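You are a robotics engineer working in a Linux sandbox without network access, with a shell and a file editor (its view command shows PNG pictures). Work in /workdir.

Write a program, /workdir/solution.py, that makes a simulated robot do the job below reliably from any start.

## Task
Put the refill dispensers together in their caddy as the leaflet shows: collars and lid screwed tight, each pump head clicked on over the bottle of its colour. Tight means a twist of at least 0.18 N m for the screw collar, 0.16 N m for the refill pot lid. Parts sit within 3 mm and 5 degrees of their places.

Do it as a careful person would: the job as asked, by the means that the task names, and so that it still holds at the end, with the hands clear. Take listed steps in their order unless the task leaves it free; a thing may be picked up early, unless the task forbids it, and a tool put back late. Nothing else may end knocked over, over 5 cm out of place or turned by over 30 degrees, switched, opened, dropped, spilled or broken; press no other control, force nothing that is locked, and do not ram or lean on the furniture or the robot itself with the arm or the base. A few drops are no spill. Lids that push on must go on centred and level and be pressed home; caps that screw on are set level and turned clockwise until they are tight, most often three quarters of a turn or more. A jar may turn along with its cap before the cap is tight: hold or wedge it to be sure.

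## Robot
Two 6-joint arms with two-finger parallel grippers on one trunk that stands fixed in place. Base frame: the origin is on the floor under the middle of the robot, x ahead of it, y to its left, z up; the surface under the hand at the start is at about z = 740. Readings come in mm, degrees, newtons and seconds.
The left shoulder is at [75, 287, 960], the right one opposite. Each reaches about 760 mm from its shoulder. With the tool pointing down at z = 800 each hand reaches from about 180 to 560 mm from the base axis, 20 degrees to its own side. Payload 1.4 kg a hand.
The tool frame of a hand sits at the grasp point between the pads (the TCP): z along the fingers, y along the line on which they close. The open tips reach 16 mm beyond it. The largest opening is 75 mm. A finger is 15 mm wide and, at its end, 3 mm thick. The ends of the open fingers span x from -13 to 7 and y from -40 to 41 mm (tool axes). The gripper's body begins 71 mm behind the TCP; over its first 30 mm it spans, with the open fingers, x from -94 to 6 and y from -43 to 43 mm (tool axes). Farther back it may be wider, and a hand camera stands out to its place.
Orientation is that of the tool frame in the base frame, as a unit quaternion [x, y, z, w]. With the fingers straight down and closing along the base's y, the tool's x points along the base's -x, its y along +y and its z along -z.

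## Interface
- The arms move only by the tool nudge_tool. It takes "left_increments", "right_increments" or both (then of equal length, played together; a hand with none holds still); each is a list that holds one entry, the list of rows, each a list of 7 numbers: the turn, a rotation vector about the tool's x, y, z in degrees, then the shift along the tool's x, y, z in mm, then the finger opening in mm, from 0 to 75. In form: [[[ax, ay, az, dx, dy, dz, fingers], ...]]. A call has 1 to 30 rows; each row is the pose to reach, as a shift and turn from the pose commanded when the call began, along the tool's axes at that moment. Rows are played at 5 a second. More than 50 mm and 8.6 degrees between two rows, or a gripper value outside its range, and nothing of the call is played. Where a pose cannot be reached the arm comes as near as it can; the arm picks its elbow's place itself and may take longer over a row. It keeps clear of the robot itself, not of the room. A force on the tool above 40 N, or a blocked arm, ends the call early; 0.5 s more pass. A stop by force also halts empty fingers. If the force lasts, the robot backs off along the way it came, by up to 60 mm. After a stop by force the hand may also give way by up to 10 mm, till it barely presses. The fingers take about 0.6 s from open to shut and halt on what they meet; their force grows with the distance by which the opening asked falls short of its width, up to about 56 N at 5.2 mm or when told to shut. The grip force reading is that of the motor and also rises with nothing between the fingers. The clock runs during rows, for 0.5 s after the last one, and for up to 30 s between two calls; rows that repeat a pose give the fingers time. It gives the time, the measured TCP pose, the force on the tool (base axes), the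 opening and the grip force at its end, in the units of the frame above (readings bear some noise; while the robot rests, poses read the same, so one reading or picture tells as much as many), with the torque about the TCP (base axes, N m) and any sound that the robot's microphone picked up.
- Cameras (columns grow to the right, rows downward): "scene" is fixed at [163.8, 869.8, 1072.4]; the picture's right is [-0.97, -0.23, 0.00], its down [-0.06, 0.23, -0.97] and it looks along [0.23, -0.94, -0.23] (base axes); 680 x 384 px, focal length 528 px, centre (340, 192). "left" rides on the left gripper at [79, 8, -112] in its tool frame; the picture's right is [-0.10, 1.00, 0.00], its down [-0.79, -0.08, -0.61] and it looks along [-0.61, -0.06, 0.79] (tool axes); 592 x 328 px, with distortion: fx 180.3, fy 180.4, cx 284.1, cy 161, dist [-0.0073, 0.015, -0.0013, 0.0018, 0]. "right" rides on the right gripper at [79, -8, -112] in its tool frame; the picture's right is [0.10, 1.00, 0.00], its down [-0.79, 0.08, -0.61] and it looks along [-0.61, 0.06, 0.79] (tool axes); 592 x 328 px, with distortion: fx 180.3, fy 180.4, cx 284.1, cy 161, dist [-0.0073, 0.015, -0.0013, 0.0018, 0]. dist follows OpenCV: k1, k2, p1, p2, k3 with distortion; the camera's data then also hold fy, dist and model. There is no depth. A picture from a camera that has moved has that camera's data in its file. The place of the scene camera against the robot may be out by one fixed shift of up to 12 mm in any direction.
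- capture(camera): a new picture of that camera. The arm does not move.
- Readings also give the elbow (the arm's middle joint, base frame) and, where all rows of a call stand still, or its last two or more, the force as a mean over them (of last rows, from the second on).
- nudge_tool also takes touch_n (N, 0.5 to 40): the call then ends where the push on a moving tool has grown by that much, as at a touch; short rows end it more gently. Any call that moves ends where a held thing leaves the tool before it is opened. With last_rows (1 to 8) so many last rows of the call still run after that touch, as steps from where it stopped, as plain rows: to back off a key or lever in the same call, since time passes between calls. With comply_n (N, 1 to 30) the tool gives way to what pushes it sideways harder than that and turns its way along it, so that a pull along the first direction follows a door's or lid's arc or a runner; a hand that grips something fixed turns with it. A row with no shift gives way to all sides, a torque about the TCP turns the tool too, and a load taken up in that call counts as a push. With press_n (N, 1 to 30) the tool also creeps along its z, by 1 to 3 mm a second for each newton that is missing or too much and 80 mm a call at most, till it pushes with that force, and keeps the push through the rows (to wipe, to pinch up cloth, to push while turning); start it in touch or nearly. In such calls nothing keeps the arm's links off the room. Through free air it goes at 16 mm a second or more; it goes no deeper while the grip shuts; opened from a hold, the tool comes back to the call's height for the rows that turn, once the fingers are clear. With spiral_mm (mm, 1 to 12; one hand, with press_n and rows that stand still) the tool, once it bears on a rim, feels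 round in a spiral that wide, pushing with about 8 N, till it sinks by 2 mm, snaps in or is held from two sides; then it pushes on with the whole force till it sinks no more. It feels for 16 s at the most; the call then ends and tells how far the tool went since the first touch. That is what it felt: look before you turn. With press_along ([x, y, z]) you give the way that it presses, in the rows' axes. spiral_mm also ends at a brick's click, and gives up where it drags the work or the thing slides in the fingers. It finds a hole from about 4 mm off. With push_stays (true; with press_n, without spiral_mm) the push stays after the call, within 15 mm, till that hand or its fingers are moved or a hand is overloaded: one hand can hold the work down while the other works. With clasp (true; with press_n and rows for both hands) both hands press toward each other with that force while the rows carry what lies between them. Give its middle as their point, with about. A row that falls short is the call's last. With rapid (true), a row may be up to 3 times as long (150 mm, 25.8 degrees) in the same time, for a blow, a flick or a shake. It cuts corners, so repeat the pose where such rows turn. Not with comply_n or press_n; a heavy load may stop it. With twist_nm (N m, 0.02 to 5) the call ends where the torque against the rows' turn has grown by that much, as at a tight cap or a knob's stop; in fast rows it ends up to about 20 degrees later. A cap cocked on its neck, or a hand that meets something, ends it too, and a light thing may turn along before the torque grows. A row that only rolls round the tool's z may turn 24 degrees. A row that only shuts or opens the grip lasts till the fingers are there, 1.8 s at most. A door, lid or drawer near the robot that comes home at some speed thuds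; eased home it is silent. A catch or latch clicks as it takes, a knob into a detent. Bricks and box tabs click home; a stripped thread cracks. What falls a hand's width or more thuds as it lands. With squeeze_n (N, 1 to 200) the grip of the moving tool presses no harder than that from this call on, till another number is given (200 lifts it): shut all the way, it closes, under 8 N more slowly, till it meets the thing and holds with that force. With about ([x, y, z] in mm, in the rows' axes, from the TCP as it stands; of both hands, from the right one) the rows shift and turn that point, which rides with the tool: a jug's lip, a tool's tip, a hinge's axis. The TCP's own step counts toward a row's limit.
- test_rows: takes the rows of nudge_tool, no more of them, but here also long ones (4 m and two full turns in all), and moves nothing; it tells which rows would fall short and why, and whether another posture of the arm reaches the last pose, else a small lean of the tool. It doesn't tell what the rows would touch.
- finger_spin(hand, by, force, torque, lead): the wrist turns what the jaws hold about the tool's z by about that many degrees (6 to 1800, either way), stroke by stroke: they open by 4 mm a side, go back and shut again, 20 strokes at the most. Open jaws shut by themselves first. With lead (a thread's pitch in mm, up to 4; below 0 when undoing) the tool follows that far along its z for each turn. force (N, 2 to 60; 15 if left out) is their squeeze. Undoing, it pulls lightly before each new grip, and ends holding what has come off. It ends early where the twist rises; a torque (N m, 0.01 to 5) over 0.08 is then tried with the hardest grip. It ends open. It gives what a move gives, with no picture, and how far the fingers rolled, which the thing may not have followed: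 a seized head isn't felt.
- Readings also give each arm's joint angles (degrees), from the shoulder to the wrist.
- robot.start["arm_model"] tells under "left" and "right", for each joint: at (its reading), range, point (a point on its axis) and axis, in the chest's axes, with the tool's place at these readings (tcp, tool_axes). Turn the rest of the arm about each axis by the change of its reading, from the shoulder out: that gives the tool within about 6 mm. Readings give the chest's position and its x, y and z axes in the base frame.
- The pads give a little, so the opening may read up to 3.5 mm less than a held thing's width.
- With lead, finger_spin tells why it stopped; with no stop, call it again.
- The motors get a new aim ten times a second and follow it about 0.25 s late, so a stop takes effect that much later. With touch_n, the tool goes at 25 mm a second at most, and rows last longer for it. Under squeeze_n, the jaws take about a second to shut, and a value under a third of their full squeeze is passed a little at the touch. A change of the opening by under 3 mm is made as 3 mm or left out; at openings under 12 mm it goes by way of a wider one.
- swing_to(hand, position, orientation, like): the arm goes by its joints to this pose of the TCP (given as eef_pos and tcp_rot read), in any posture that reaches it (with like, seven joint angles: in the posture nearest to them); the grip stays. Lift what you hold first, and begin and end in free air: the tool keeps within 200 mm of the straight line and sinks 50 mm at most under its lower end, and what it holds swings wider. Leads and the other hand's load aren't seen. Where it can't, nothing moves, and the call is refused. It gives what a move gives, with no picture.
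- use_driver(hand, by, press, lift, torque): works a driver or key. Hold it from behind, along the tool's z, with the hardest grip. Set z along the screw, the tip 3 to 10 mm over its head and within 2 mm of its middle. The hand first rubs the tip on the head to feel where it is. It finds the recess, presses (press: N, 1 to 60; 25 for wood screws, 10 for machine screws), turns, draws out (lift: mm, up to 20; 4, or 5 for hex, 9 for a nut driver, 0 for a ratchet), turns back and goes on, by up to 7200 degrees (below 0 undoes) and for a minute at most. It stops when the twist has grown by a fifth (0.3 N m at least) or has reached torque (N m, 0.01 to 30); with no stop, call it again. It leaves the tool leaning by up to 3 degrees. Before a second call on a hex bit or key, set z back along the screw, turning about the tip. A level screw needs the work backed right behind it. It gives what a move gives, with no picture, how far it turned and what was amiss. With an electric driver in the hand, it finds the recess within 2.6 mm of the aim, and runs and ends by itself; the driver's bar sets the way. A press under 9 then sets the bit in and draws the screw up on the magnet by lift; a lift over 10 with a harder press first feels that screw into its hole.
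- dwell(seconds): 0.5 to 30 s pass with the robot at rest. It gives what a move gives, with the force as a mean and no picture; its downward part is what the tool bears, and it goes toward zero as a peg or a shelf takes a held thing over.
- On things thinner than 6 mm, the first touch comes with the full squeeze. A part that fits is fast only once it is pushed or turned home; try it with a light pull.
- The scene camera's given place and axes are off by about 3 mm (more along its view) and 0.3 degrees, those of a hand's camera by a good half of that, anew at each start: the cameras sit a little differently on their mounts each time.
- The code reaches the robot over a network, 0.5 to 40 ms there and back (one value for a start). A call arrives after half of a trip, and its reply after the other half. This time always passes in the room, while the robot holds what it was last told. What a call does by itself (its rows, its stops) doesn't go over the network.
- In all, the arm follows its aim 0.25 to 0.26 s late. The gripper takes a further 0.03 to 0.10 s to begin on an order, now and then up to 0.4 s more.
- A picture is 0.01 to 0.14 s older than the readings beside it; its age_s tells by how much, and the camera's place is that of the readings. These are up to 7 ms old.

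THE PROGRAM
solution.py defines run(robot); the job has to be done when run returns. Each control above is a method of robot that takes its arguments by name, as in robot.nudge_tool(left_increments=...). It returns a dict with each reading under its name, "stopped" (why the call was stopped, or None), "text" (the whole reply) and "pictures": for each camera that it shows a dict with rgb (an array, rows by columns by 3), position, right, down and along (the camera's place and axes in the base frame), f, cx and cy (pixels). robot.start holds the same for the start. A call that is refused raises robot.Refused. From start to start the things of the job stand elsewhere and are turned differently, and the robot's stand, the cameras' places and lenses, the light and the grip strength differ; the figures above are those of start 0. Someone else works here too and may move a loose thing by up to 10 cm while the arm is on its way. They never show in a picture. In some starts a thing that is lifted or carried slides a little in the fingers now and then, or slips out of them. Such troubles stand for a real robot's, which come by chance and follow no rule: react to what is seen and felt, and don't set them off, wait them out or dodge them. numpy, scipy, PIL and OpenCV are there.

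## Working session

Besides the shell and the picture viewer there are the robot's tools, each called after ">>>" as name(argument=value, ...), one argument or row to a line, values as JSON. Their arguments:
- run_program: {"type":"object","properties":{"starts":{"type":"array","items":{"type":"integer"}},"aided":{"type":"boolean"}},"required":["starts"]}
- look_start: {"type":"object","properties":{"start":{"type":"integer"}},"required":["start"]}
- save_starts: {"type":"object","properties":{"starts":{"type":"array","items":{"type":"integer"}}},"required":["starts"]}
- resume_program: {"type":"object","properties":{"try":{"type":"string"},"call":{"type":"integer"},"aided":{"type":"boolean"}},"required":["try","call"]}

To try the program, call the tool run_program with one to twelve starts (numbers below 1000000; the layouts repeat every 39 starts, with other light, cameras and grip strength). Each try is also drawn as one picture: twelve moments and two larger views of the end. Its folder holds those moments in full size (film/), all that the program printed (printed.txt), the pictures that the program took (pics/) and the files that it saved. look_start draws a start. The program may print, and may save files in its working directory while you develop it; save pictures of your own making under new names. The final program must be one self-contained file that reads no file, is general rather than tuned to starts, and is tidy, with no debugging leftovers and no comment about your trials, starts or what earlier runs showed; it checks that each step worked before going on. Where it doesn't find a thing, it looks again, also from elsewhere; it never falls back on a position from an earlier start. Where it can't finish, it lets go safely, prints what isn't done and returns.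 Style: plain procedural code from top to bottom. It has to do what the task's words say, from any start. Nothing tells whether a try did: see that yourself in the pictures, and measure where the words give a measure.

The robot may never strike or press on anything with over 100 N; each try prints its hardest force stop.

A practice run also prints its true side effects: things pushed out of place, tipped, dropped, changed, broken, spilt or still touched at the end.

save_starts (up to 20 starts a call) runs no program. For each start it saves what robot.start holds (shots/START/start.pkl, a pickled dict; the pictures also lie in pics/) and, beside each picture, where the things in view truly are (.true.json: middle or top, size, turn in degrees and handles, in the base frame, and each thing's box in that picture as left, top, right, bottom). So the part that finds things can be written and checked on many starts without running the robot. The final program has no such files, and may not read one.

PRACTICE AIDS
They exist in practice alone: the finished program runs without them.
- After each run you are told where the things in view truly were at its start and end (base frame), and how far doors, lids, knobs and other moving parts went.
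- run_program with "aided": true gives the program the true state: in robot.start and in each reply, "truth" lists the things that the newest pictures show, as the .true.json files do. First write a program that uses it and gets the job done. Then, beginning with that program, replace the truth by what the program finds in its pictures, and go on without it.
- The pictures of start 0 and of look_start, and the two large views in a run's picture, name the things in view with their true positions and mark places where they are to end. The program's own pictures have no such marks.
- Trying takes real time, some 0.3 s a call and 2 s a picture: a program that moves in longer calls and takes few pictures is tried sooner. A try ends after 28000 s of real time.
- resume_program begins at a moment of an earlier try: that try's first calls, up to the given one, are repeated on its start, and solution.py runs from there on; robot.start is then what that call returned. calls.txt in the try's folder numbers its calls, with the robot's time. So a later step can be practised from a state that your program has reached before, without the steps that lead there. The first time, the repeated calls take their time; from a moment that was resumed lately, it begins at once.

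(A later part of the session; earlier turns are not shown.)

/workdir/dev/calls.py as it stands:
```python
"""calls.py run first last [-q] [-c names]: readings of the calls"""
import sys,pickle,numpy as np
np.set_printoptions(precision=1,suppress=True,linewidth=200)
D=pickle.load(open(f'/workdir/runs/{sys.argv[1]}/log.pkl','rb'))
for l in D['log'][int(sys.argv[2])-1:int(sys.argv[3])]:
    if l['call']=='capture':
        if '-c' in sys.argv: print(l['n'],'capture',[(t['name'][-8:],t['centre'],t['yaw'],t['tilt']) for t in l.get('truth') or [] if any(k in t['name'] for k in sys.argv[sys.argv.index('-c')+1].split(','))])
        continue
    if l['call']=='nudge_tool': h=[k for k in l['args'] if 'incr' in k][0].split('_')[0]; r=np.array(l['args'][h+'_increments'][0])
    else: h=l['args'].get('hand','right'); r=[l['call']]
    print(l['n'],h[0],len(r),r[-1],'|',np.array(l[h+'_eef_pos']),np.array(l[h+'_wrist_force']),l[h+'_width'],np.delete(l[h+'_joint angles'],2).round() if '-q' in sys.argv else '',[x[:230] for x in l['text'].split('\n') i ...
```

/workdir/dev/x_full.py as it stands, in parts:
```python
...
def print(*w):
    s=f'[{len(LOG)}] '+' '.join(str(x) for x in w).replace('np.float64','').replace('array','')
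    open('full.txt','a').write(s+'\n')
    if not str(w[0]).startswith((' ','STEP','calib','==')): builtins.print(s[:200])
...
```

>>> run_program(
  starts=[52,56,64,66,70,71,73,74,75,76,77,78],
  aided=true,
)

```text
start 52: the program ran to its end; ended at 1508 s after 785 calls; force stops 0; side effects: none; picture: runs/050_start52/film.png
truly, at the start (base frame, mm): bottle caddy middle [421.0, -12.0, 755.0], turned 52.0 degrees; cleanser dispenser middle [560.0, 244.0, 787.0], turned -139.0 degrees; pump insert middle [480.0, -235.0, 812.0], turned -90.0 degrees; toner dispenser middle [460.0, 315.0, 795.0], turned -90.0 degrees; pump insert middle [480.0, -305.0, 812.0], turned -90.0 degrees; lotion dispenser middle [372.0, 184.0, 795.0], turned -144.0 degrees; pump insert middle [480.0, -375.0, 812.0], turned -90.0 degrees; refill pot middle [345.0, 290.0, 777.0], turned -114.0 degrees; screw collar middle [377.0, -225.0, 756.0], turned -1.0 degrees; pump head middle [343.0, -353.0, 757.0], turned 43.0 degrees; screw collar middle [577.0, -348.0, 748.0], turned -79.0 degrees; pump head middle [563.0, -278.0, 749.0], turned 120.0 degrees; screw collar middle [412.0, -285.0, 756.0], turned 7.0 degrees; pump head middle [329.0, -239.0, 757.0], turned 175.0 degrees; refill pot lid middle [445.0, 169.0, 756.0], turned -46.0 degrees; pump board middle [415.0, -305.0, 789.0], turned -90.0 degrees
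truly, at the end (base frame, mm): bottle caddy middle [319.0, -18.0, 755.0], turned 80.0 degrees; cleanser dispenser middle [302.0, -110.0, 795.0], turned 169.0 degrees; pump insert middle [324.0, 13.0, 816.0], turned -104.0 degrees; toner dispenser middle [313.0, -49.0, 795.0], turned 169.0 degrees; pump insert middle [313.0, -49.0, 816.0], turned -94.0 degrees; lotion dispenser middle [324.0, 13.0, 795.0], turned -101.0 degrees; pump insert middle [302.0, -109.0, 816.0], turned -72.0 degrees; refill pot middle [335.0, 73.0, 776.0], turned 168.0 degrees; screw collar middle [302.0, -110.0, 838.0], turned -93.0 degrees; pump head middle [310.0, -111.0, 871.0], turned 80.0 degrees; screw collar middle [324.0, 13.0, 838.0], turned 153.0 degrees; pump head middle [321.0, -51.0, 871.0], turned 79.0 degrees; screw collar middle [313.0, -49.0, 838.0], turned -134.0 degrees; pump head middle [333.0, 12.0, 871.0], turned 80.0 degrees; refill pot lid middle [335.0, 73.0, 801.0], turned -125.0 degrees; pump board middle [415.0, -305.0, 789.0], turned -90.0 degrees
[0] drops {np.str_('head'): [3, (0.3)], np.str_('bottle'): [1, (0.3)]}
[132] DROP bottle [557.76 187.44 784.7 ]
[134] the green bottle into its pocket: it has slipped
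[660] DROP head [ 334.49 -251.95  889.51]
[662] the pink head on its bottle: it has slipped
[785] All done.

start 56: the program ran to its end; ended at 994 s after 528 calls; force stops 0; side effects: none; picture: runs/050_start56/film.png
truly, at the start (base frame, mm): bottle caddy middle [445.0, -93.0, 755.0], turned -93.0 degrees; cleanser dispenser middle [510.0, 135.0, 795.0], turned -90.0 degrees; pump insert middle [530.0, -285.0, 812.0], turned -90.0 degrees; toner dispenser middle [510.0, 265.0, 795.0], turned -90.0 degrees; pump insert middle [530.0, -355.0, 812.0], turned -90.0 degrees; lotion dispenser middle [501.0, 189.0, 795.0], turned 5.0 degrees; pump insert middle [530.0, -425.0, 812.0], turned -90.0 degrees; refill pot middle [618.0, 143.0, 768.0], turned -145.0 degrees; screw collar middle [590.0, -486.0, 748.0], turned 2.0 degrees; pump head middle [450.0, -371.0, 757.0], turned 116.0 degrees; screw collar middle [610.0, -376.0, 748.0], turned -154.0 degrees; pump head middle [392.0, -410.0, 757.0], turned -152.0 degrees; screw collar middle [460.0, -425.0, 756.0], turned -90.0 degrees; pump head middle [382.0, -323.0, 757.0], turned 178.0 degrees; refill pot lid middle [410.0, 168.0, 756.0], turned 54.0 degrees; pump board middle [465.0, -355.0, 789.0], turned -90.0 degrees
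truly, at the end (base frame, mm): bottle caddy middle [323.0, -25.0, 755.0], turned 99.0 degrees; cleanser dispenser middle [336.0, -117.0, 795.0], turned 9.0 degrees; toner dispenser middle [327.0, -56.0, 795.0], turned -171.0 degrees; pump insert middle [530.0, -355.0, 812.0], turned -90.0 degrees; lotion dispenser middle [318.0, 6.0, 795.0], turned -81.0 degrees; pump insert middle [530.0, -425.0, 812.0], turned -90.0 degrees; refill pot middle [309.0, 67.0, 776.0], turned -172.0 degrees; screw collar middle [590.0, -486.0, 748.0], turned 2.0 degrees; pump head middle [450.0, -371.0, 757.0], turned 116.0 degrees; screw collar middle [604.0, -376.0, 748.0], turned -154.0 degrees; pump head middle [392.0, -410.0, 757.0], turned -152.0 degrees; screw collar middle [460.0, -425.0, 756.0], turned -90.0 degrees; pump head middle [382.0, -323.0, 757.0], turned 179.0 degrees; refill pot lid middle [410.0, 168.0, 756.0], turned 54.0 degrees; pump board middle [465.0, -355.0, 789.0], turned -90.0 degrees; bottle board middle [465.0, 200.0, 745.0], turned -90.0 degrees
[0] drops {np.str_('insert'): [1, (0.3)], np.str_('pot'): [1, (0.08)]}
[113] DROP pot [617.96 163.01 773.8 ]
[115] the gold pot into its pocket: it has slipped
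[276] DROP insert [ 532.9  -252.43  871.35]
[278] an insert into the green bottle: it has slipped
[329] an insert into the green bottle: it is not to be seen
[363] an insert into the green bottle: it is not to be seen
[398] an insert into the green bottle: it is not to be seen
[429] an insert into the green bottle: it is not to be seen
[459] an insert into the green bottle: it is not to be seen
[489] an insert into the green bottle: it is not to be seen
[525] an insert into the green bottle: it is not to be seen
[528] Not done: an insert into the green bottle; an insert into the blue bottle; an insert into the pink bottle; a collar on the green bottle; a collar on the blue bottle; a collar on the pink bottle;

start 64: the program ran to its end; ended at 1678 s after 875 calls; force stops 0; side effects: none; picture: runs/050_start64/film.png
truly, at the start (base frame, mm): bottle caddy middle [449.0, 114.0, 755.0], turned -165.0 degrees; cleanser dispenser middle [609.0, 347.0, 787.0], turned 163.0 degrees; pump insert middle [530.0, -135.0, 812.0], turned -90.0 degrees; toner dispenser middle [510.0, 415.0, 795.0], turned -90.0 degrees; pump insert middle [530.0, -205.0, 812.0], turned -90.0 degrees; lotion dispenser middle [618.0, 284.0, 787.0], turned -81.0 degrees; pump insert middle [530.0, -275.0, 812.0], turned -90.0 degrees; refill pot middle [395.0, 355.0, 776.0], turned -97.0 degrees; screw collar middle [460.0, -135.0, 756.0], turned -90.0 degrees; pump head middle [405.0, -283.0, 757.0], turned -113.0 degrees; screw collar middle [609.0, -190.0, 748.0], turned -85.0 degrees; screw collar middle [479.0, -251.0, 756.0], turned 87.0 degrees; pump head middle [423.0, -73.0, 749.0], turned 145.0 degrees; refill pot lid middle [439.0, 277.0, 756.0], turned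 -62.0 degrees; bottle board middle [465.0, 350.0, 745.0], turned -90.0 degrees; pump board middle [465.0, -205.0, 789.0], turned -90.0 degrees
truly, at the end (base frame, mm): bottle caddy middle [324.0, 11.0, 755.0], turned 77.0 degrees; cleanser dispenser middle [303.0, -80.0, 795.0], turned 77.0 degrees; pump insert middle [303.0, -80.0, 816.0], turned -97.0 degrees; toner dispenser middle [318.0, -20.0, 795.0], turned 167.0 degrees; pump insert middle [317.0, -20.0, 816.0], turned -82.0 degrees; lotion dispenser middle [331.0, 41.0, 795.0], turned 166.0 degrees; pump insert middle [332.0, 42.0, 816.0], turned -98.0 degrees; refill pot middle [345.0, 101.0, 776.0], turned -104.0 degrees; screw collar middle [303.0, -80.0, 838.0], turned 121.0 degrees; pump head middle [311.0, -82.0, 871.0], turned 77.0 degrees; screw collar middle [331.0, 41.0, 838.0], turned -76.0 degrees; pump head middle [325.0, -22.0, 871.0], turned 77.0 degrees; screw collar middle [318.0, -20.0, 838.0], turned 105.0 degrees; pump head middle [340.0, 40.0, 871.0], turned 76.0 degrees; refill pot lid middle [345.0, 101.0, 801.0], turned -173.0 degrees; bottle board middle [465.0, 350.0, 745.0], turned -90.0 degrees
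[0] drops {np.str_('lid'): [1, (0.15)], np.str_('head'): [3, (0.15)]}
[647] DROP head [ 408.23 -378.4   843.12]
[649] the blue head on its bottle: it has slipped
[761] DROP lid [435.98 286.42 772.  ]
[763] the lid on the pot: it has slipped
[875] All done.

start 66: the program ran to its end; ended at 1700 s after 863 calls; force stops 0; side effects: none; picture: runs/050_start66/film.png
truly, at the start (base frame, mm): bottle caddy middle [477.0, -48.0, 755.0], turned 172.0 degrees; cleanser dispenser middle [624.0, 274.0, 787.0], turned -107.0 degrees; pump insert middle [530.0, -235.0, 812.0], turned -90.0 degrees; toner dispenser middle [525.0, 318.0, 795.0], turned -91.0 degrees; pump insert middle [530.0, -305.0, 812.0], turned -90.0 degrees; lotion dispenser middle [527.0, 224.0, 795.0], turned 9.0 degrees; pump insert middle [530.0, -375.0, 812.0], turned -90.0 degrees; refill pot middle [418.0, 277.0, 776.0], turned 171.0 degrees; screw collar middle [460.0, -235.0, 756.0], turned -90.0 degrees; pump head middle [611.0, -362.0, 749.0], turned 119.0 degrees; screw collar middle [429.0, -285.0, 756.0], turned -176.0 degrees; pump head middle [413.0, -342.0, 757.0], turned -132.0 degrees; screw collar middle [384.0, -397.0, 756.0], turned -45.0 degrees; pump head middle [496.0, -184.0, 749.0], turned 38.0 degrees; refill pot lid middle [433.0, 182.0, 756.0], turned -22.0 degrees; bottle board middle [479.0, 253.0, 745.0], turned -91.0 degrees
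truly, at the end (base frame, mm): bottle caddy middle [310.0, -21.0, 755.0], turned 89.0 degrees; cleanser dispenser middle [309.0, -114.0, 795.0], turned 179.0 degrees; pump insert middle [309.0, -114.0, 816.0], turned -93.0 degrees; toner dispenser middle [310.0, -52.0, 795.0], turned 179.0 degrees; pump insert middle [309.0, -52.0, 816.0], turned -65.0 degrees; lotion dispenser middle [311.0, 10.0, 795.0], turned -91.0 degrees; pump insert middle [311.0, 9.0, 816.0], turned -61.0 degrees; refill pot middle [312.0, 72.0, 776.0], turned 88.0 degrees; screw collar middle [311.0, 10.0, 838.0], turned -55.0 degrees; pump head middle [317.0, -115.0, 871.0], turned 89.0 degrees; screw collar middle [310.0, -52.0, 838.0], turned 92.0 degrees; pump head middle [317.0, -52.0, 871.0], turned 89.0 degrees; screw collar middle [309.0, -114.0, 838.0], turned -50.0 degrees; pump head middle [319.0, 10.0, 871.0], turned 90.0 degrees; refill pot lid middle [312.0, 72.0, 801.0], turned -120.0 degrees; pump board middle [466.0, -304.0, 789.0], turned -90.0 degrees
[0] drops {np.str_('head'): [3, (0.5)], np.str_('pot'): [1, (0.3)]}
[98] DROP pot [423.4  255.55 790.4 ]
[100] the gold pot into its pocket: it has slipped
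[648] DROP head [ 484.51 -137.04  853.45]
[650] the pink head on its bottle: it has slipped
[665] the pink head on its bottle: a pose is out of reach
[863] All done.

start 70: the program ran to its end; ended at 3131 s after 1755 calls; force stops 0; side effects: none; picture: runs/050_start70/film.png
truly, at the start (base frame, mm): bottle caddy middle [404.0, 190.0, 755.0], turned 159.0 degrees; cleanser dispenser middle [394.0, 441.0, 795.0], turned 106.0 degrees; pump insert middle [480.0, -85.0, 812.0], turned -90.0 degrees; toner dispenser middle [460.0, 465.0, 795.0], turned -90.0 degrees; pump insert middle [480.0, -155.0, 812.0], turned -90.0 degrees; lotion dispenser middle [485.0, 366.0, 795.0], turned -69.0 degrees; pump insert middle [480.0, -225.0, 812.0], turned -90.0 degrees; refill pot middle [575.0, 395.0, 768.0], turned 133.0 degrees; screw collar middle [410.0, -85.0, 756.0], turned -90.0 degrees; pump head middle [346.0, -155.0, 757.0], turned -90.0 degrees; screw collar middle [334.0, -247.0, 756.0], turned 66.0 degrees; pump head middle [567.0, -231.0, 749.0], turned -139.0 degrees; screw collar middle [566.0, -128.0, 748.0], turned 13.0 degrees; pump head middle [520.0, -282.0, 749.0], turned -98.0 degrees; refill pot lid middle [382.0, 329.0, 756.0], turned -120.0 degrees; bottle board middle [415.0, 400.0, 745.0], turned -90.0 degrees
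truly, at the end (base frame, mm): bottle caddy middle [297.0, 108.0, 755.0], turned 90.0 degrees; cleanser dispenser middle [296.0, 15.0, 795.0], turned 90.0 degrees; pump insert middle [297.0, 139.0, 816.0], turned -89.0 degrees; toner dispenser middle [297.0, 77.0, 795.0], turned 178.0 degrees; pump insert middle [297.0, 78.0, 816.0], turned -72.0 degrees; lotion dispenser middle [297.0, 139.0, 795.0], turned 178.0 degrees; pump insert middle [325.0, 40.0, 775.0], turned 57.0 degrees; refill pot middle [298.0, 202.0, 776.0], turned 180.0 degrees; screw collar middle [297.0, 77.0, 838.0], turned -67.0 degrees; pump head middle [397.0, 179.0, 749.0], turned -47.0 degrees; screw collar middle [296.0, 15.0, 838.0], turned 59.0 degrees; pump head middle [567.0, -231.0, 749.0], turned -139.0 degrees; screw collar middle [297.0, 139.0, 838.0], turned -101.0 degrees; pump head middle [520.0, -282.0, 749.0], turned -98.0 degrees; refill pot lid middle [382.0, 329.0, 756.0], turned -120.0 degrees; bottle board middle [415.0, 400.0, 745.0], turned -90.0 degrees
[0] drops {np.str_('insert'): [1, (0.5)], np.str_('bottle'): [3, (0.08)]}
[194] DROP bottle [267.16 478.88 761.3 ]
[257] DROP insert [ 434.07 -105.28  867.  ]
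[259] an insert into the green bottle: it has slipped
[301] an insert into the green bottle: it is not to be seen
[331] an insert into the green bottle: it is not to be seen
[367] an insert into the green bottle: it is not to be seen
[858] the green head on its bottle: it does not go in
[977] the green head on its bottle: it does not go in
[1093] the green head on its bottle: it does not go in
[1218] the green head on its bottle: it does not go in
[1365] the green head on its bottle: it does not go in
[1494] the green head on its bottle: it does not go in
[1627] the green head on its bottle: it does not go in
[1744] the green head on its bottle: it does not go in
[1755] Not done: the green head on its bottle; the blue head on its bottle; the pink head on its bottle; the lid on the pot

start 71: the program ran to its end; ended at 1626 s after 842 calls; force stops 0; side effects: none; picture: runs/050_start71/film.png
truly, at the start (base frame, mm): bottle caddy middle [450.0, 34.0, 755.0], turned -90.0 degrees; cleanser dispenser middle [568.0, 331.0, 787.0], turned -168.0 degrees; pump insert middle [480.0, -185.0, 812.0], turned -90.0 degrees; toner dispenser middle [460.0, 365.0, 795.0], turned -90.0 degrees; pump insert middle [480.0, -255.0, 812.0], turned -90.0 degrees; lotion dispenser middle [460.0, 300.0, 795.0], turned -90.0 degrees; pump insert middle [480.0, -325.0, 812.0], turned -90.0 degrees; refill pot middle [343.0, 338.0, 776.0], turned -74.0 degrees; screw collar middle [351.0, -189.0, 756.0], turned 105.0 degrees; pump head middle [338.0, -266.0, 757.0], turned 173.0 degrees; screw collar middle [427.0, -277.0, 756.0], turned 177.0 degrees; pump head middle [577.0, -339.0, 749.0], turned 17.0 degrees; screw collar middle [564.0, -221.0, 748.0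], turned 179.0 degrees; pump head middle [335.0, -136.0, 749.0], turned 12.0 degrees; refill pot lid middle [402.0, 221.0, 756.0], turned -179.0 degrees; bottle board middle [415.0, 300.0, 745.0], turned -90.0 degrees
truly, at the end (base frame, mm): bottle caddy middle [332.0, 13.0, 755.0], turned 120.0 degrees; cleanser dispenser middle [379.0, -68.0, 795.0], turned -151.0 degrees; pump insert middle [378.0, -67.0, 816.0], turned -77.0 degrees; toner dispenser middle [347.0, -14.0, 795.0], turned 120.0 degrees; pump insert middle [348.0, -15.0, 816.0], turned -58.0 degrees; lotion dispenser middle [316.0, 39.0, 795.0], turned -151.0 degrees; pump insert middle [316.0, 40.0, 816.0], turned -58.0 degrees; refill pot middle [285.0, 93.0, 776.0], turned -61.0 degrees; screw collar middle [379.0, -68.0, 838.0], turned 98.0 degrees; pump head middle [386.0, -63.0, 871.0], turned 120.0 degrees; screw collar middle [347.0, -14.0, 838.0], turned -166.0 degrees; pump head middle [355.0, -10.0, 871.0], turned 120.0 degrees; screw collar middle [316.0, 39.0, 838.0], turned -166.0 degrees; pump head middle [324.0, 44.0, 871.0], turned 120.0 degrees; refill pot lid middle [285.0, 93.0, 801.0], turned 121.0 degrees; bottle board middle [415.0, 300.0, 745.0], turned -90.0 degrees
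[0] drops {np.str_('pot'): [1, (0.08)], np.str_('head'): [2, (0.08)]}
[625] DROP head [ 579.87 -331.3   774.06]
[627] the blue head on its bottle: it has slipped
[676] the pink head on its bottle: something is in the way
[689] the pink head on its bottle: something is in the way
[842] All done.

start 73: the program ran to its end; ended at 856 s after 470 calls; force stops 0; side effects: none; picture: runs/050_start73/film.png
truly, at the start (base frame, mm): bottle caddy middle [477.0, -67.0, 755.0], turned 159.0 degrees; cleanser dispenser middle [510.0, 185.0, 795.0], turned -90.0 degrees; pump insert middle [530.0, -235.0, 812.0], turned -90.0 degrees; toner dispenser middle [481.0, 323.0, 795.0], turned 86.0 degrees; pump insert middle [530.0, -305.0, 812.0], turned -90.0 degrees; lotion dispenser middle [620.0, 202.0, 787.0], turned -176.0 degrees; pump insert middle [530.0, -375.0, 812.0], turned -90.0 degrees; refill pot middle [481.0, 254.0, 776.0], turned -75.0 degrees; screw collar middle [460.0, -235.0, 756.0], turned -90.0 degrees; pump head middle [407.0, -328.0, 757.0], turned 110.0 degrees; screw collar middle [477.0, -316.0, 756.0], turned -75.0 degrees; pump head middle [586.0, -396.0, 749.0], turned -43.0 degrees; screw collar middle [425.0, -396.0, 756.0], turned 96.0 degrees; pump head middle [331.0, -286.0, 749.0], turned 168.0 degrees; refill pot lid middle [620.0, 290.0, 748.0], turned -156.0 degrees; pump board middle [465.0, -305.0, 789.0], turned -90.0 degrees
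truly, at the end (base frame, mm): bottle caddy middle [316.0, -21.0, 755.0], turned 90.0 degrees; cleanser dispenser middle [316.0, -114.0, 795.0], turned -90.0 degrees; pump insert middle [624.0, -397.0, 748.0], turned 44.0 degrees; toner dispenser middle [316.0, -52.0, 795.0], turned 0.0 degrees; pump insert middle [530.0, -305.0, 812.0], turned -90.0 degrees; lotion dispenser middle [317.0, 10.0, 795.0], turned 90.0 degrees; pump insert middle [530.0, -375.0, 812.0], turned -90.0 degrees; refill pot middle [316.0, 72.0, 776.0], turned -90.0 degrees; screw collar middle [460.0, -235.0, 756.0], turned -90.0 degrees; pump head middle [407.0, -328.0, 757.0], turned 110.0 degrees; screw collar middle [477.0, -316.0, 756.0], turned -75.0 degrees; pump head middle [584.0, -397.0, 749.0], turned -41.0 degrees; screw collar middle [425.0, -396.0, 756.0], turned 96.0 degrees; pump head middle [331.0, -286.0, 749.0], turned 168.0 degrees; refill pot lid middle [620.0, 290.0, 748.0], turned -156.0 degrees; pump board middle [465.0, -305.0, 789.0], turned -90.0 degrees
[0] drops {np.str_('pot'): [1, (0.3)], np.str_('insert'): [1, (0.3)]}
[96] DROP pot [477.11 258.81 846.48]
[98] the gold pot into its pocket: it has slipped
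[239] DROP insert [ 515.03 -215.72  870.48]
[241] an insert into the green bottle: it has slipped
[281] an insert into the green bottle: it is not to be seen
[292] an insert into the green bottle: no hand can get at it
[331] an insert into the green bottle: it is not to be seen
[361] an insert into the green bottle: it is not to be seen
[395] an insert into the green bottle: it is not to be seen
[437] an insert into the green bottle: it is not to be seen
[467] an insert into the green bottle: it is not to be seen
[470] Not done: an insert into the green bottle; an insert into the blue bottle; an insert into the pink bottle; a collar on the green bottle; a collar on the blue bottle; a collar on the pink bottle;

start 74: the program ran to its end; ended at 1596 s after 846 calls; force stops 0; side effects: none; picture: runs/050_start74/film.png
truly, at the start (base frame, mm): bottle caddy middle [453.0, 71.0, 755.0], turned 148.0 degrees; cleanser dispenser middle [480.0, 344.0, 795.0], turned -147.0 degrees; pump insert middle [530.0, -135.0, 812.0], turned -90.0 degrees; toner dispenser middle [514.0, 407.0, 795.0], turned -92.0 degrees; pump insert middle [530.0, -205.0, 812.0], turned -90.0 degrees; lotion dispenser middle [401.0, 334.0, 795.0], turned -74.0 degrees; pump insert middle [530.0, -275.0, 812.0], turned -90.0 degrees; refill pot middle [617.0, 349.0, 768.0], turned 129.0 degrees; screw collar middle [460.0, -135.0, 756.0], turned -90.0 degrees; pump head middle [483.0, -178.0, 757.0], turned -113.0 degrees; screw collar middle [610.0, -178.0, 748.0], turned -8.0 degrees; pump head middle [447.0, -283.0, 757.0], turned -12.0 degrees; screw collar middle [609.0, -311.0, 748.0], turned -1.0 degrees; pump head middle [388.0, -108.0, 757.0], turned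 60.0 degrees; refill pot lid middle [412.0, 266.0, 756.0], turned -66.0 degrees; bottle board middle [466.0, 344.0, 745.0], turned -92.0 degrees
truly, at the end (base frame, mm): bottle caddy middle [319.0, 16.0, 755.0], turned 78.0 degrees; cleanser dispenser middle [300.0, -75.0, 795.0], turned -103.0 degrees; pump insert middle [300.0, -75.0, 816.0], turned -99.0 degrees; toner dispenser middle [313.0, -14.0, 795.0], turned -102.0 degrees; pump insert middle [312.0, -15.0, 816.0], turned -112.0 degrees; lotion dispenser middle [325.0, 46.0, 795.0], turned -102.0 degrees; pump insert middle [325.0, 47.0, 816.0], turned -131.0 degrees; refill pot middle [337.0, 107.0, 776.0], turned 77.0 degrees; screw collar middle [300.0, -75.0, 838.0], turned 118.0 degrees; pump head middle [308.0, -77.0, 871.0], turned 78.0 degrees; screw collar middle [313.0, -14.0, 838.0], turned -14.0 degrees; pump head middle [321.0, -17.0, 871.0], turned 79.0 degrees; screw collar middle [325.0, 46.0, 838.0], turned -22.0 degrees; pump head middle [334.0, 45.0, 871.0], turned 80.0 degrees; refill pot lid middle [337.0, 107.0, 801.0], turned -133.0 degrees; bottle board middle [466.0, 344.0, 745.0], turned -92.0 degrees
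[0] drops {np.str_('lid'): [1, (0.15)], np.str_('insert'): [3, (0.08)]}
[310] DROP insert [ 530.32 -270.    862.83]
[312] an insert into the pink bottle: it has slipped
[742] DROP lid [393.84 264.08 773.86]
[744] the lid on the pot: it has slipped
[846] All done.

start 75: the program ran to its end; ended at 2148 s after 1010 calls; force stops 0; side effects: none; picture: runs/050_start75/film.png
truly, at the start (base frame, mm): bottle caddy middle [417.0, 77.0, 755.0], turned 153.0 degrees; cleanser dispenser middle [575.0, 297.0, 787.0], turned -159.0 degrees; pump insert middle [480.0, -185.0, 812.0], turned -90.0 degrees; toner dispenser middle [460.0, 365.0, 795.0], turned -90.0 degrees; pump insert middle [480.0, -255.0, 812.0], turned -90.0 degrees; lotion dispenser middle [460.0, 300.0, 795.0], turned -90.0 degrees; pump insert middle [480.0, -325.0, 812.0], turned -90.0 degrees; refill pot middle [349.0, 332.0, 776.0], turned -131.0 degrees; screw collar middle [429.0, -172.0, 756.0], turned -159.0 degrees; pump head middle [573.0, -276.0, 749.0], turned 62.0 degrees; screw collar middle [570.0, -339.0, 748.0], turned -166.0 degrees; pump head middle [419.0, -286.0, 757.0], turned -89.0 degrees; screw collar middle [334.0, -294.0, 756.0], turned -54.0 degrees; pump head middle [448.0, -376.0, 749.0], turned 115.0 degrees; refill pot lid middle [371.0, 221.0, 756.0], turned 148.0 degrees; bottle board middle [415.0, 300.0, 745.0], turned -90.0 degrees
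truly, at the end (base frame, mm): bottle caddy middle [322.0, 22.0, 755.0], turned 101.0 degrees; cleanser dispenser middle [341.0, -69.0, 795.0], turned -170.0 degrees; pump insert middle [316.0, 54.0, 816.0], turned -84.0 degrees; toner dispenser middle [329.0, -8.0, 795.0], turned 100.0 degrees; pump insert middle [329.0, -8.0, 816.0], turned -81.0 degrees; lotion dispenser middle [316.0, 53.0, 795.0], turned -170.0 degrees; pump insert middle [341.0, -68.0, 816.0], turned -83.0 degrees; refill pot middle [304.0, 114.0, 776.0], turned -77.0 degrees; screw collar middle [329.0, -8.0, 838.0], turned 48.0 degrees; pump head middle [349.0, -67.0, 871.0], turned 102.0 degrees; screw collar middle [316.0, 53.0, 838.0], turned 174.0 degrees; pump head middle [338.0, -6.0, 871.0], turned 102.0 degrees; screw collar middle [341.0, -69.0, 838.0], turned -65.0 degrees; pump head middle [325.0, 55.0, 871.0], turned 102.0 degrees; refill pot lid middle [328.0, 147.0, 790.0], turned -30.0 degrees; pump board middle [415.0, -254.0, 789.0], turned -90.0 degrees
[0] drops {np.str_('lid'): [1, (0.5)], np.str_('head'): [2, (0.15)]}
[640] DROP head [ 421.4  -303.78  798.37]
[642] the blue head on its bottle: it has slipped
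[758] DROP lid [331.02 154.31 832.44]
[760] the lid on the pot: it has slipped
[894] the lid on the pot: it turns without getting tight
[904] the lid on the pot: the fingers shut to 37 mm instead of 43 mm
[913] the lid on the pot: it does not sit in its place
[924] the lid on the pot: no hand can get at it
[930] the lid on the pot: no hand can get at it
[950] the lid on the pot: no hand can get at it
[1007] the lid on the pot: it is not to be seen
[1010] Not done: the lid on the pot

start 76: the program ran to its end; ended at 1607 s after 818 calls; force stops 0; side effects: none; picture: runs/050_start76/film.png
truly, at the start (base frame, mm): bottle caddy middle [358.0, -60.0, 755.0], turned -174.0 degrees; cleanser dispenser middle [526.0, 155.0, 787.0], turned 135.0 degrees; pump insert middle [430.0, -235.0, 812.0], turned -90.0 degrees; toner dispenser middle [370.0, 303.0, 795.0], turned 90.0 degrees; pump insert middle [430.0, -305.0, 812.0], turned -90.0 degrees; lotion dispenser middle [418.0, 240.0, 795.0], turned -90.0 degrees; pump insert middle [430.0, -375.0, 812.0], turned -90.0 degrees; refill pot middle [310.0, 278.0, 776.0], turned -72.0 degrees; screw collar middle [360.0, -235.0, 756.0], turned -90.0 degrees; pump head middle [284.0, -311.0, 757.0], turned -127.0 degrees; screw collar middle [365.0, -390.0, 756.0], turned 39.0 degrees; pump head middle [296.0, -375.0, 757.0], turned -90.0 degrees; screw collar middle [525.0, -405.0, 748.0], turned 128.0 degrees; pump head middle [296.0, -235.0, 757.0], turned -90.0 degrees; refill pot lid middle [307.0, 210.0, 756.0], turned 135.0 degrees; pump board middle [365.0, -305.0, 789.0], turned -90.0 degrees
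truly, at the end (base frame, mm): bottle caddy middle [322.0, -31.0, 755.0], turned 89.0 degrees; cleanser dispenser middle [320.0, -125.0, 795.0], turned 90.0 degrees; pump insert middle [320.0, -125.0, 816.0], turned -106.0 degrees; toner dispenser middle [321.0, -63.0, 795.0], turned -1.0 degrees; pump insert middle [321.0, -63.0, 816.0], turned -82.0 degrees; lotion dispenser middle [322.0, 0.0, 795.0], turned 180.0 degrees; pump insert middle [322.0, -1.0, 816.0], turned -46.0 degrees; refill pot middle [323.0, 62.0, 776.0], turned -3.0 degrees; screw collar middle [320.0, -125.0, 838.0], turned -104.0 degrees; pump head middle [329.0, -125.0, 871.0], turned 88.0 degrees; screw collar middle [321.0, -63.0, 838.0], turned 148.0 degrees; pump head middle [329.0, -63.0, 871.0], turned 88.0 degrees; screw collar middle [322.0, 0.0, 838.0], turned 108.0 degrees; pump head middle [331.0, -1.0, 871.0], turned 89.0 degrees; refill pot lid middle [323.0, 62.0, 801.0], turned 24.0 degrees; pump board middle [365.0, -305.0, 789.0], turned -90.0 degrees
[0] drops {np.str_('head'): [3, (0.08)], np.str_('bottle'): [2, (0.3)]}
[174] DROP bottle [363.53 296.04 874.45]
[176] the blue bottle into its pocket: it has slipped
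[685] DROP head [ 295.72 -234.63  798.9 ]
[687] the pink head on its bottle: it has slipped
[818] All done.

start 77: the program ran to its end; ended at 1527 s after 801 calls; force stops 0; side effects: none; picture: runs/050_start77/film.png
truly, at the start (base frame, mm): bottle caddy middle [396.0, 31.0, 755.0], turned 114.0 degrees; cleanser dispenser middle [441.0, 259.0, 795.0], turned 43.0 degrees; pump insert middle [468.0, -173.0, 812.0], turned -93.0 degrees; toner dispenser middle [464.0, 345.0, 795.0], turned 97.0 degrees; pump insert middle [465.0, -243.0, 812.0], turned -93.0 degrees; lotion dispenser middle [545.0, 190.0, 787.0], turned -165.0 degrees; pump insert middle [462.0, -313.0, 812.0], turned -93.0 degrees; refill pot middle [370.0, 340.0, 776.0], turned -90.0 degrees; screw collar middle [406.0, -148.0, 756.0], turned -134.0 degrees; pump head middle [560.0, -225.0, 749.0], turned -111.0 degrees; screw collar middle [356.0, -265.0, 756.0], turned -143.0 degrees; pump head middle [329.0, -306.0, 757.0], turned -93.0 degrees; screw collar middle [577.0, -293.0, 748.0], turned 167.0 degrees; pump head middle [351.0, -161.0, 757.0], turned -10.0 degrees; refill pot lid middle [370.0, 260.0, 756.0], turned -90.0 degrees; bottle board middle [415.0, 300.0, 745.0], turned -90.0 degrees
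truly, at the end (base frame, mm): bottle caddy middle [317.0, 25.0, 755.0], turned 89.0 degrees; cleanser dispenser middle [315.0, -68.0, 795.0], turned -1.0 degrees; pump insert middle [318.0, 57.0, 816.0], turned -74.0 degrees; toner dispenser middle [317.0, -6.0, 795.0], turned -1.0 degrees; pump insert middle [316.0, -6.0, 816.0], turned -64.0 degrees; lotion dispenser middle [318.0, 56.0, 795.0], turned 88.0 degrees; pump insert middle [315.0, -68.0, 816.0], turned -68.0 degrees; refill pot middle [319.0, 118.0, 776.0], turned 178.0 degrees; screw collar middle [317.0, -6.0, 838.0], turned -91.0 degrees; pump head middle [324.0, -68.0, 871.0], turned 88.0 degrees; screw collar middle [315.0, -68.0, 838.0], turned 132.0 degrees; pump head middle [324.0, -6.0, 871.0], turned 89.0 degrees; screw collar middle [318.0, 56.0, 838.0], turned 107.0 degrees; pump head middle [326.0, 57.0, 871.0], turned 89.0 degrees; refill pot lid middle [319.0, 118.0, 801.0], turned 123.0 degrees; bottle board middle [415.0, 300.0, 745.0], turned -90.0 degrees
[0] drops {np.str_('lid'): [1, (0.3)], np.str_('bottle'): [1, (0.5)]}
[125] DROP bottle [397.37  75.18 796.22]
[127] the green bottle into its pocket: it has slipped
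[801] All done.

start 78: the program ran to its end; ended at 934 s after 435 calls; force stops 0; side effects: none; picture: runs/050_start78/film.png
truly, at the start (base frame, mm): bottle caddy middle [355.0, 92.0, 755.0], turned 122.0 degrees; cleanser dispenser middle [424.0, 272.0, 796.0], turned -136.0 degrees; pump insert middle [412.0, -140.0, 812.0], turned -86.0 degrees; toner dispenser middle [410.0, 415.0, 795.0], turned -90.0 degrees; pump insert middle [417.0, -210.0, 812.0], turned -86.0 degrees; lotion dispenser middle [518.0, 269.0, 787.0], turned -94.0 degrees; pump insert middle [421.0, -279.0, 812.0], turned -86.0 degrees; refill pot middle [299.0, 331.0, 776.0], turned -112.0 degrees; screw collar middle [342.0, -145.0, 756.0], turned -86.0 degrees; pump head middle [351.0, -293.0, 757.0], turned -136.0 degrees; screw collar middle [526.0, -304.0, 748.0], turned -88.0 degrees; pump head middle [347.0, -232.0, 757.0], turned 159.0 degrees; screw collar middle [513.0, -156.0, 748.0], turned -93.0 degrees; pump head middle [246.0, -131.0, 757.0], turned -86.0 degrees; refill pot lid middle [430.0, 351.0, 756.0], turned -168.0 degrees; pump board middle [352.0, -214.0, 789.0], turned -86.0 degrees
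truly, at the end (base frame, mm): bottle caddy middle [321.0, 59.0, 755.0], turned 91.0 degrees; cleanser dispenser middle [323.0, -34.0, 795.0], turned -89.0 degrees; pump insert middle [322.0, -35.0, 816.0], turned -88.0 degrees; toner dispenser middle [322.0, 28.0, 795.0], turned -179.0 degrees; pump insert middle [416.0, -64.0, 748.0], turned 117.0 degrees; lotion dispenser middle [321.0, 90.0, 795.0], turned -179.0 degrees; pump insert middle [419.0, -276.0, 812.0], turned -85.0 degrees; refill pot middle [319.0, 152.0, 776.0], turned -89.0 degrees; screw collar middle [337.0, -144.0, 756.0], turned -85.0 degrees; pump head middle [349.0, -292.0, 757.0], turned -135.0 degrees; screw collar middle [526.0, -304.0, 748.0], turned -88.0 degrees; pump head middle [345.0, -231.0, 757.0], turned 160.0 degrees; screw collar middle [513.0, -156.0, 748.0], turned -93.0 degrees; pump head middle [241.0, -132.0, 757.0], turned -85.0 degrees; refill pot lid middle [430.0, 351.0, 756.0], turned -168.0 degrees; bottle board middle [365.0, 350.0, 745.0], turned -90.0 degrees
[0] drops {np.str_('collar'): [1, (0.08)], np.str_('insert'): [1, (0.5)]}
[247] DROP insert [377.56 -87.97 878.4 ]
[249] an insert into the blue bottle: it has slipped
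[295] an insert into the blue bottle: no hand can get at it
[313] an insert into the blue bottle: no hand can get at it
[329] an insert into the blue bottle: no hand can get at it
[370] an insert into the blue bottle: it is not to be seen
[405] an insert into the blue bottle: no hand can get at it
[421] an insert into the blue bottle: no hand can get at it
[432] an insert into the blue bottle: no hand can get at it
[435] Not done: an insert into the blue bottle; an insert into the pink bottle; a collar on the green bottle; a collar on the blue bottle; a collar on the pink bottle; the green head on its bottle; th
```

```bash
cd /workdir; grep -n -B9 -A2 "  seat" runs/050_start70/full.txt | sed -n '/not to be seen/,$p' | head -30 | cut -c1-200; echo; sed -n '/DROP lid/,/strokes/p' runs/050_start75/full.txt | cut -c1-200; cat > tmp/s.py <<'E'
import glob,re,collections,numpy as np
m=collections.defaultdict(list)
for f in sorted(glob.glob('runs/03[6-9]_*/full.txt')+glob.glob('runs/04*_*/full.txt')):
    L=open(f).read().split('\n')
    for a,b in zip(L,L[1:]):
        if '  seat ' in b and 'refit' in a:
            p=a.split(); v=[float(x) for x in re.findall(r'-?\d+\.\d*',b.split('[')[2])]
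            m[p[2]].append((float(p[4]),int(p[3]),np.hypot(v[0],v[1]),v[2],np.hypot(v[3],v[4]),'True' in b))
for k,v in m.items():
    v=np.array(v); print(k,len(v),'seen',v[:,5].mean().round(3)); v=v[v[:,5]>0]
    for i,n in enumerate(['match','count','xy','z','tilt']): print('   ',n,np.percentile(v[:,i],[0,1,5,50,95,99,100]).round(2))
E
python3 tmp/s.py
```

```text
[758] DROP lid [331.02 154.31 832.44]
[760] the lid on the pot: it has slipped
[765]   refit caddy 257 0.83 0.001 [-0.35 -0.31  0.08 -0.03  0.01 -0.37]
[767]   find lid gold []
[767]   find lid gold [(0.7, 0.96, [321.0, 195.0], 0), (0.73, 0.96, [321.0, 195.0], 180)]
[771]   find lid gold [(0.73, 0.87, [322.0, 197.0], 0), (0.64, 0.87, [319.0, 193.0], 180)]
[771]  plan lid gold [321.81 197.22 748.  ] 0 27 67 24 [((12.8), 'left', (240, (0.0), 0), (330, (0.0), 0), ([310.27, 103.71, 798.76]), 0)]
[774]   refit lid 52 0.73 -0.018 [-1.96 -2.65 -0.01 -0.   -0.01 -0.  ]
[774]   refit lid 52 0.69 -0.006 [-0.62 -1.21  0.01 -0.    0.    0.  ]
[776]   refit lid 53 0.66 -0.019 [-0.64 -1.1  -0.03 -0.    0.   -0.  ]
[776]   refit lid 105 0.64 -0.015 [ 0.33  0.39 -0.02 -0.    0.01 -0.  ]
[780]   refit lid 35 0.73 -0.035 [ 2.22 -2.37 -0.11  0.    0.    0.  ]
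[780]   shut 44.0 [-1.46  2.36 10.   -0.03 -0.04  0.13]
[782]   load lid 34 0.66 -0.028 [ 0.19 -0.01 -0.01 -0.   -0.    0.01] 44.0
[785]   refit caddy 208 0.78 0.002 [ 0.33 -1.42  0.15 -0.06  0.02  0.12]
[787]   load lid 34 0.44 -0.008 [ 0.49 -0.15  0.02  0.01 -0.05 -0.01] 43.7
[787]   refit caddy 182 0.68 -0.001 [ 0.75  0.29 -0.08 -0.05 -0.02  0.24]
[787]   refit pot 58 0.53 0.011 [ 1.26  1.95  0.11 -0.02  0.01 -0.42]
[790]   load lid 33 0.78 0.053 [ 0.43 -0.22 -4.28 -0.07 -0.02 -0.02] 43.7
[790]   refit caddy 173 0.65 -0.002 [-0.1   0.09 -0.19 -0.05 -0.02 -0.11]
[790]   refit pot 56 0.56 -0.013 [ 0.48  1.66  0.04 -0.02  0.01  0.3 ]
[792]   hover [-0.13 -0.19 58.91  0.05  0.04 -0.09]
[794]   touch [-0.84  0.27 51.86  0.1   0.14  0.  ]
[795]   wiggle [-1.11  0.14 52.    0.33  0.18 -0.21]
[796]   down [-0.42 -0.25 51.46  0.16 -0.11 -0.22]
[800]   refit caddy 170 0.65 0.0 [-0.04  0.14  0.04 -0.07 -0.02  0.36]
[800]   refit pot 44 0.72 0.021 [ 0.61 -0.23  0.04  0.    0.    0.69]
[800]   refit lid 39 0.82 0.017 [-2.33  0.64 -4.03 -0.61 -1.82 -0.  ]
[800]   seat True [-2.33  0.64 -4.03 -0.61 -1.82 -0.  ]
[800]   strokes right 8 -57 56
head 177 seen 0.983
    match [0.61 0.68 0.74 0.89 0.98 0.99 1.  ]
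    count [63. 66. 68. 70. 71. 72. 73.]
    xy [0.04 0.04 0.07 0.47 1.25 1.36 1.44]
    z [-3.06 -2.11 -1.07  0.86  2.38  4.27  5.73]
    tilt [0.05 0.09 0.13 0.47 0.99 1.21 1.31]
pot 58 seen 1.0
    match [0.79 0.8  0.83 0.9  0.96 0.97 0.99]
    count [103.   106.99 110.   111.   112.   113.   113.  ]
    xy [0.03 0.04 0.06 0.16 0.27 0.28 0.3 ]
    z [-1.4  -1.33 -1.12 -0.26  0.23  0.39  0.43]
    tilt [0.04 0.07 0.09 0.38 0.86 1.02 1.04]
bottle 169 seen 1.0
    match [0.81 0.83 0.86 0.94 0.99 1.   1.  ]
    count [ 92. 110. 110. 111. 113. 113. 113.]
    xy [0.03 0.04 0.06 0.16 0.29 0.38 0.42]
    z [-2.34 -1.86 -1.27 -0.12  0.5   0.69  0.76]
    tilt [0.02 0.03 0.06 0.25 0.74 1.02 1.29]
insert 165 seen 0.982
    match [0.62 0.66 0.76 0.88 0.94 0.96 0.98]
    count [35. 35. 46. 59. 60. 61. 61.]
    xy [0.   0.01 0.03 0.14 0.32 0.43 0.47]
    z [-1.79 -1.36 -0.57  0.44  1.43  1.75  2.12]
    tilt [0.01 0.04 0.09 0.45 0.99 1.18 1.25]
collar 319 seen 1.0
    match [0.67 0.75 0.81 0.94 1.   1.   1.  ]
    count [26. 30. 41. 45. 49. 49. 56.]
    xy [0.   0.02 0.04 0.27 0.85 1.16 1.31]
    z [-4.76 -2.52 -0.53  0.8   2.73  4.72  5.97]
    tilt [0.02 0.06 0.09 0.35 0.82 1.09 1.56]
lid 107 seen 1.0
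    match [0.73 0.75 0.78 0.9  0.97 0.98 1.  ]
    count [25.  32.  32.3 51.  53.  53.  53. ]
    xy [0.01 0.06 0.09 0.32 1.08 2.32 2.55]
    z [-2.83 -2.42 -1.2   0.97  2.43  2.81  2.9 ]
    tilt [0.02 0.05 0.13 0.47 0.98 1.39 1.89]
```

```bash
cd /workdir; sed -n '/DROP insert/,/STEP an insert into the blue/p' runs/050_start70/full.txt | cut -c1-200 | tail -32; python3 dev/calls.py 050_start75 766 800 -c lid | grep capture | cut -c1-150
```

```text
[367]   find insert white [(0.39, 0.57, [743.0, -189.0], 84), (0.37, 0.57, [732.0, -83.0], 84), (0.4, 0.5, [656.0, -123.0], 84), (0.35, 0.5, [561.0, -78.0], 84)]
[367]   find insert white [(0.5, 0.6, [489.0, 51.0], 84), (0.28, 0.6, [458.0, -51.0], 84), (0.21, 0.46, [790.0, -130.0], 84), (0.2, 0.46, [689.0, -74.0], 84), (0.23, 0.38, [745.0, -80.0], 84)]
[367] an insert into the green bottle: it is not to be seen
[371]   refit caddy 273 0.78 0.002 [-0.82  0.88  0.24  0.02  0.04 -0.06]
[373]   find insert white []
[373]   find insert white [(0.43, 0.55, [493.0, 53.0], 84), (0.4, 0.54, [714.0, -157.0], 84), (0.37, 0.54, [623.0, -100.0], 84), (0.37, 0.54, [579.0, -69.0], 84), (0.42, 0.48, [735.0, -143.0], 84)]
[378]   find insert white [(0.78, 0.59, [447.0, -99.0], 84), (0.44, 0.58, [725.0, 347.0], 84), (0.35, 0.59, [473.0, 6.0], 84), (0.24, 0.58, [743.0, 453.0], 84)]
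[382]   find insert white [(0.81, 0.51, [446.0, -98.0], 84), (0.32, 0.51, [470.0, 5.0], 84)]
[382]  plan insert white [459.37 -45.59 748.23] 84 166 3 28 [((16.0), 'left', (90, (-37.5), 0), (330, (-37.5), 0), ([312.51,  14.56, 762.51]), 0), ((23.2), 'left', (90, (-45.0), 0), (90, (-45.0), 0), 
[385]   refit insert 97 0.59 0.002 [-3.31  1.9  -0.13  0.02 -0.   -2.2 ]
[385]   refit insert 97 0.64 0.005 [-1.61  0.65  0.11  0.02 -0.01 -1.  ]
[387]   refit insert 70 0.59 -0.013 [-2.57 -1.25 -0.45 -0.    0.   -1.5 ]
[387]   refit insert 168 0.61 -0.003 [ 1.13 -1.32 -0.29 -0.01  0.    0.98]
[390]   refit insert 12 0.44 -0.004 [ 0.63 -2.02  0.14  0.03 -0.01 -0.19]
[390]   shut 10.6 [ 0.65 -0.02  0.85 -0.05 -0.05  0.09]
[394]   refit caddy 33 0.8 0.0 [ 0.5  -1.36  0.01 -0.    0.    0.03]
[401]   load insert 30 0.35 0.017 [-0.11 -0.11  0.01 -0.03  0.01 -0.  ] 10.6
[401]   refit caddy 36 0.83 -0.0 [ 0.43 -0.31 -0.    0.    0.    0.01]
[401]   refit bottle 1 1.0 0.0 [ 0.03 -0.    0.    0.    0.   -0.01]
[407]   refit caddy 49 0.74 -0.0 [ 0.17  0.63 -0.01 -0.01 -0.01 -0.1 ]
[407]   refit bottle 2 1.0 -0.001 [ 0.    0.26 -0.   -0.   -0.   -0.07]
[407]   hover [ 0.01  0.04 35.33  0.21 -0.01  0.07]
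[409]   touch [ 1.12  2.22 28.78  0.44 -0.47 -0.07]
[410]   wiggle [ 2.6   6.33 23.91  1.68 -0.58 -0.08]
[411]   down [ 4.37  7.99 16.33  0.68 -0.7  -0.23]
[412]   down [ 4.48  6.54 16.02 -0.03 -0.3  -0.22]
[416]   refit caddy 41 0.62 -0.001 [-0.59 -1.32 -0.05  0.01 -0.01  0.17]
[416]   refit bottle 11 0.73 -0.016 [ 0.22 -0.38 -0.02  0.01  0.    0.19]
[416]   refit insert 70 0.65 0.049 [ 0.1   0.12  4.49 -1.5   0.03  0.  ]
[416]   seat True [ 0.1   0.12  4.49 -1.5   0.03  0.  ]
[416] == checkpoint 416 an insert into the blue bottle 87
[416] STEP an insert into the blue bottle
767 capture [(' pot lid', [308.0, 207.0, 756.0], 99.0, 154)]
769 capture [(' pot lid', [308.0, 207.0, 756.0], 99.0, 154)]
771 capture [(' pot lid', [308.0, 207.0, 756.0], 99.0, 154)]
774 capture [(' pot lid', [308.0, 207.0, 756.0], 99.0, 154)]
776 capture [(' pot lid', [308.0, 207.0, 756.0], 99.0, 154)]
780 capture [(' pot lid', [309.0, 207.0, 757.0], 99.0, 151)]
782 capture [(' pot lid', [308.0, 206.0, 778.0], 99.0, 152)]
785 capture [(' pot lid', [302.0, 107.0, 904.0], -100.0, 151)]
787 capture [(' pot lid', [303.0, 106.0, 844.0], -99.0, 152)]
790 capture [(' pot lid', [305.0, 109.0, 826.0], -99.0, 151)]
800 capture [(' pot lid', [298.0, 111.0, 812.0], -98.0, 180)]
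```

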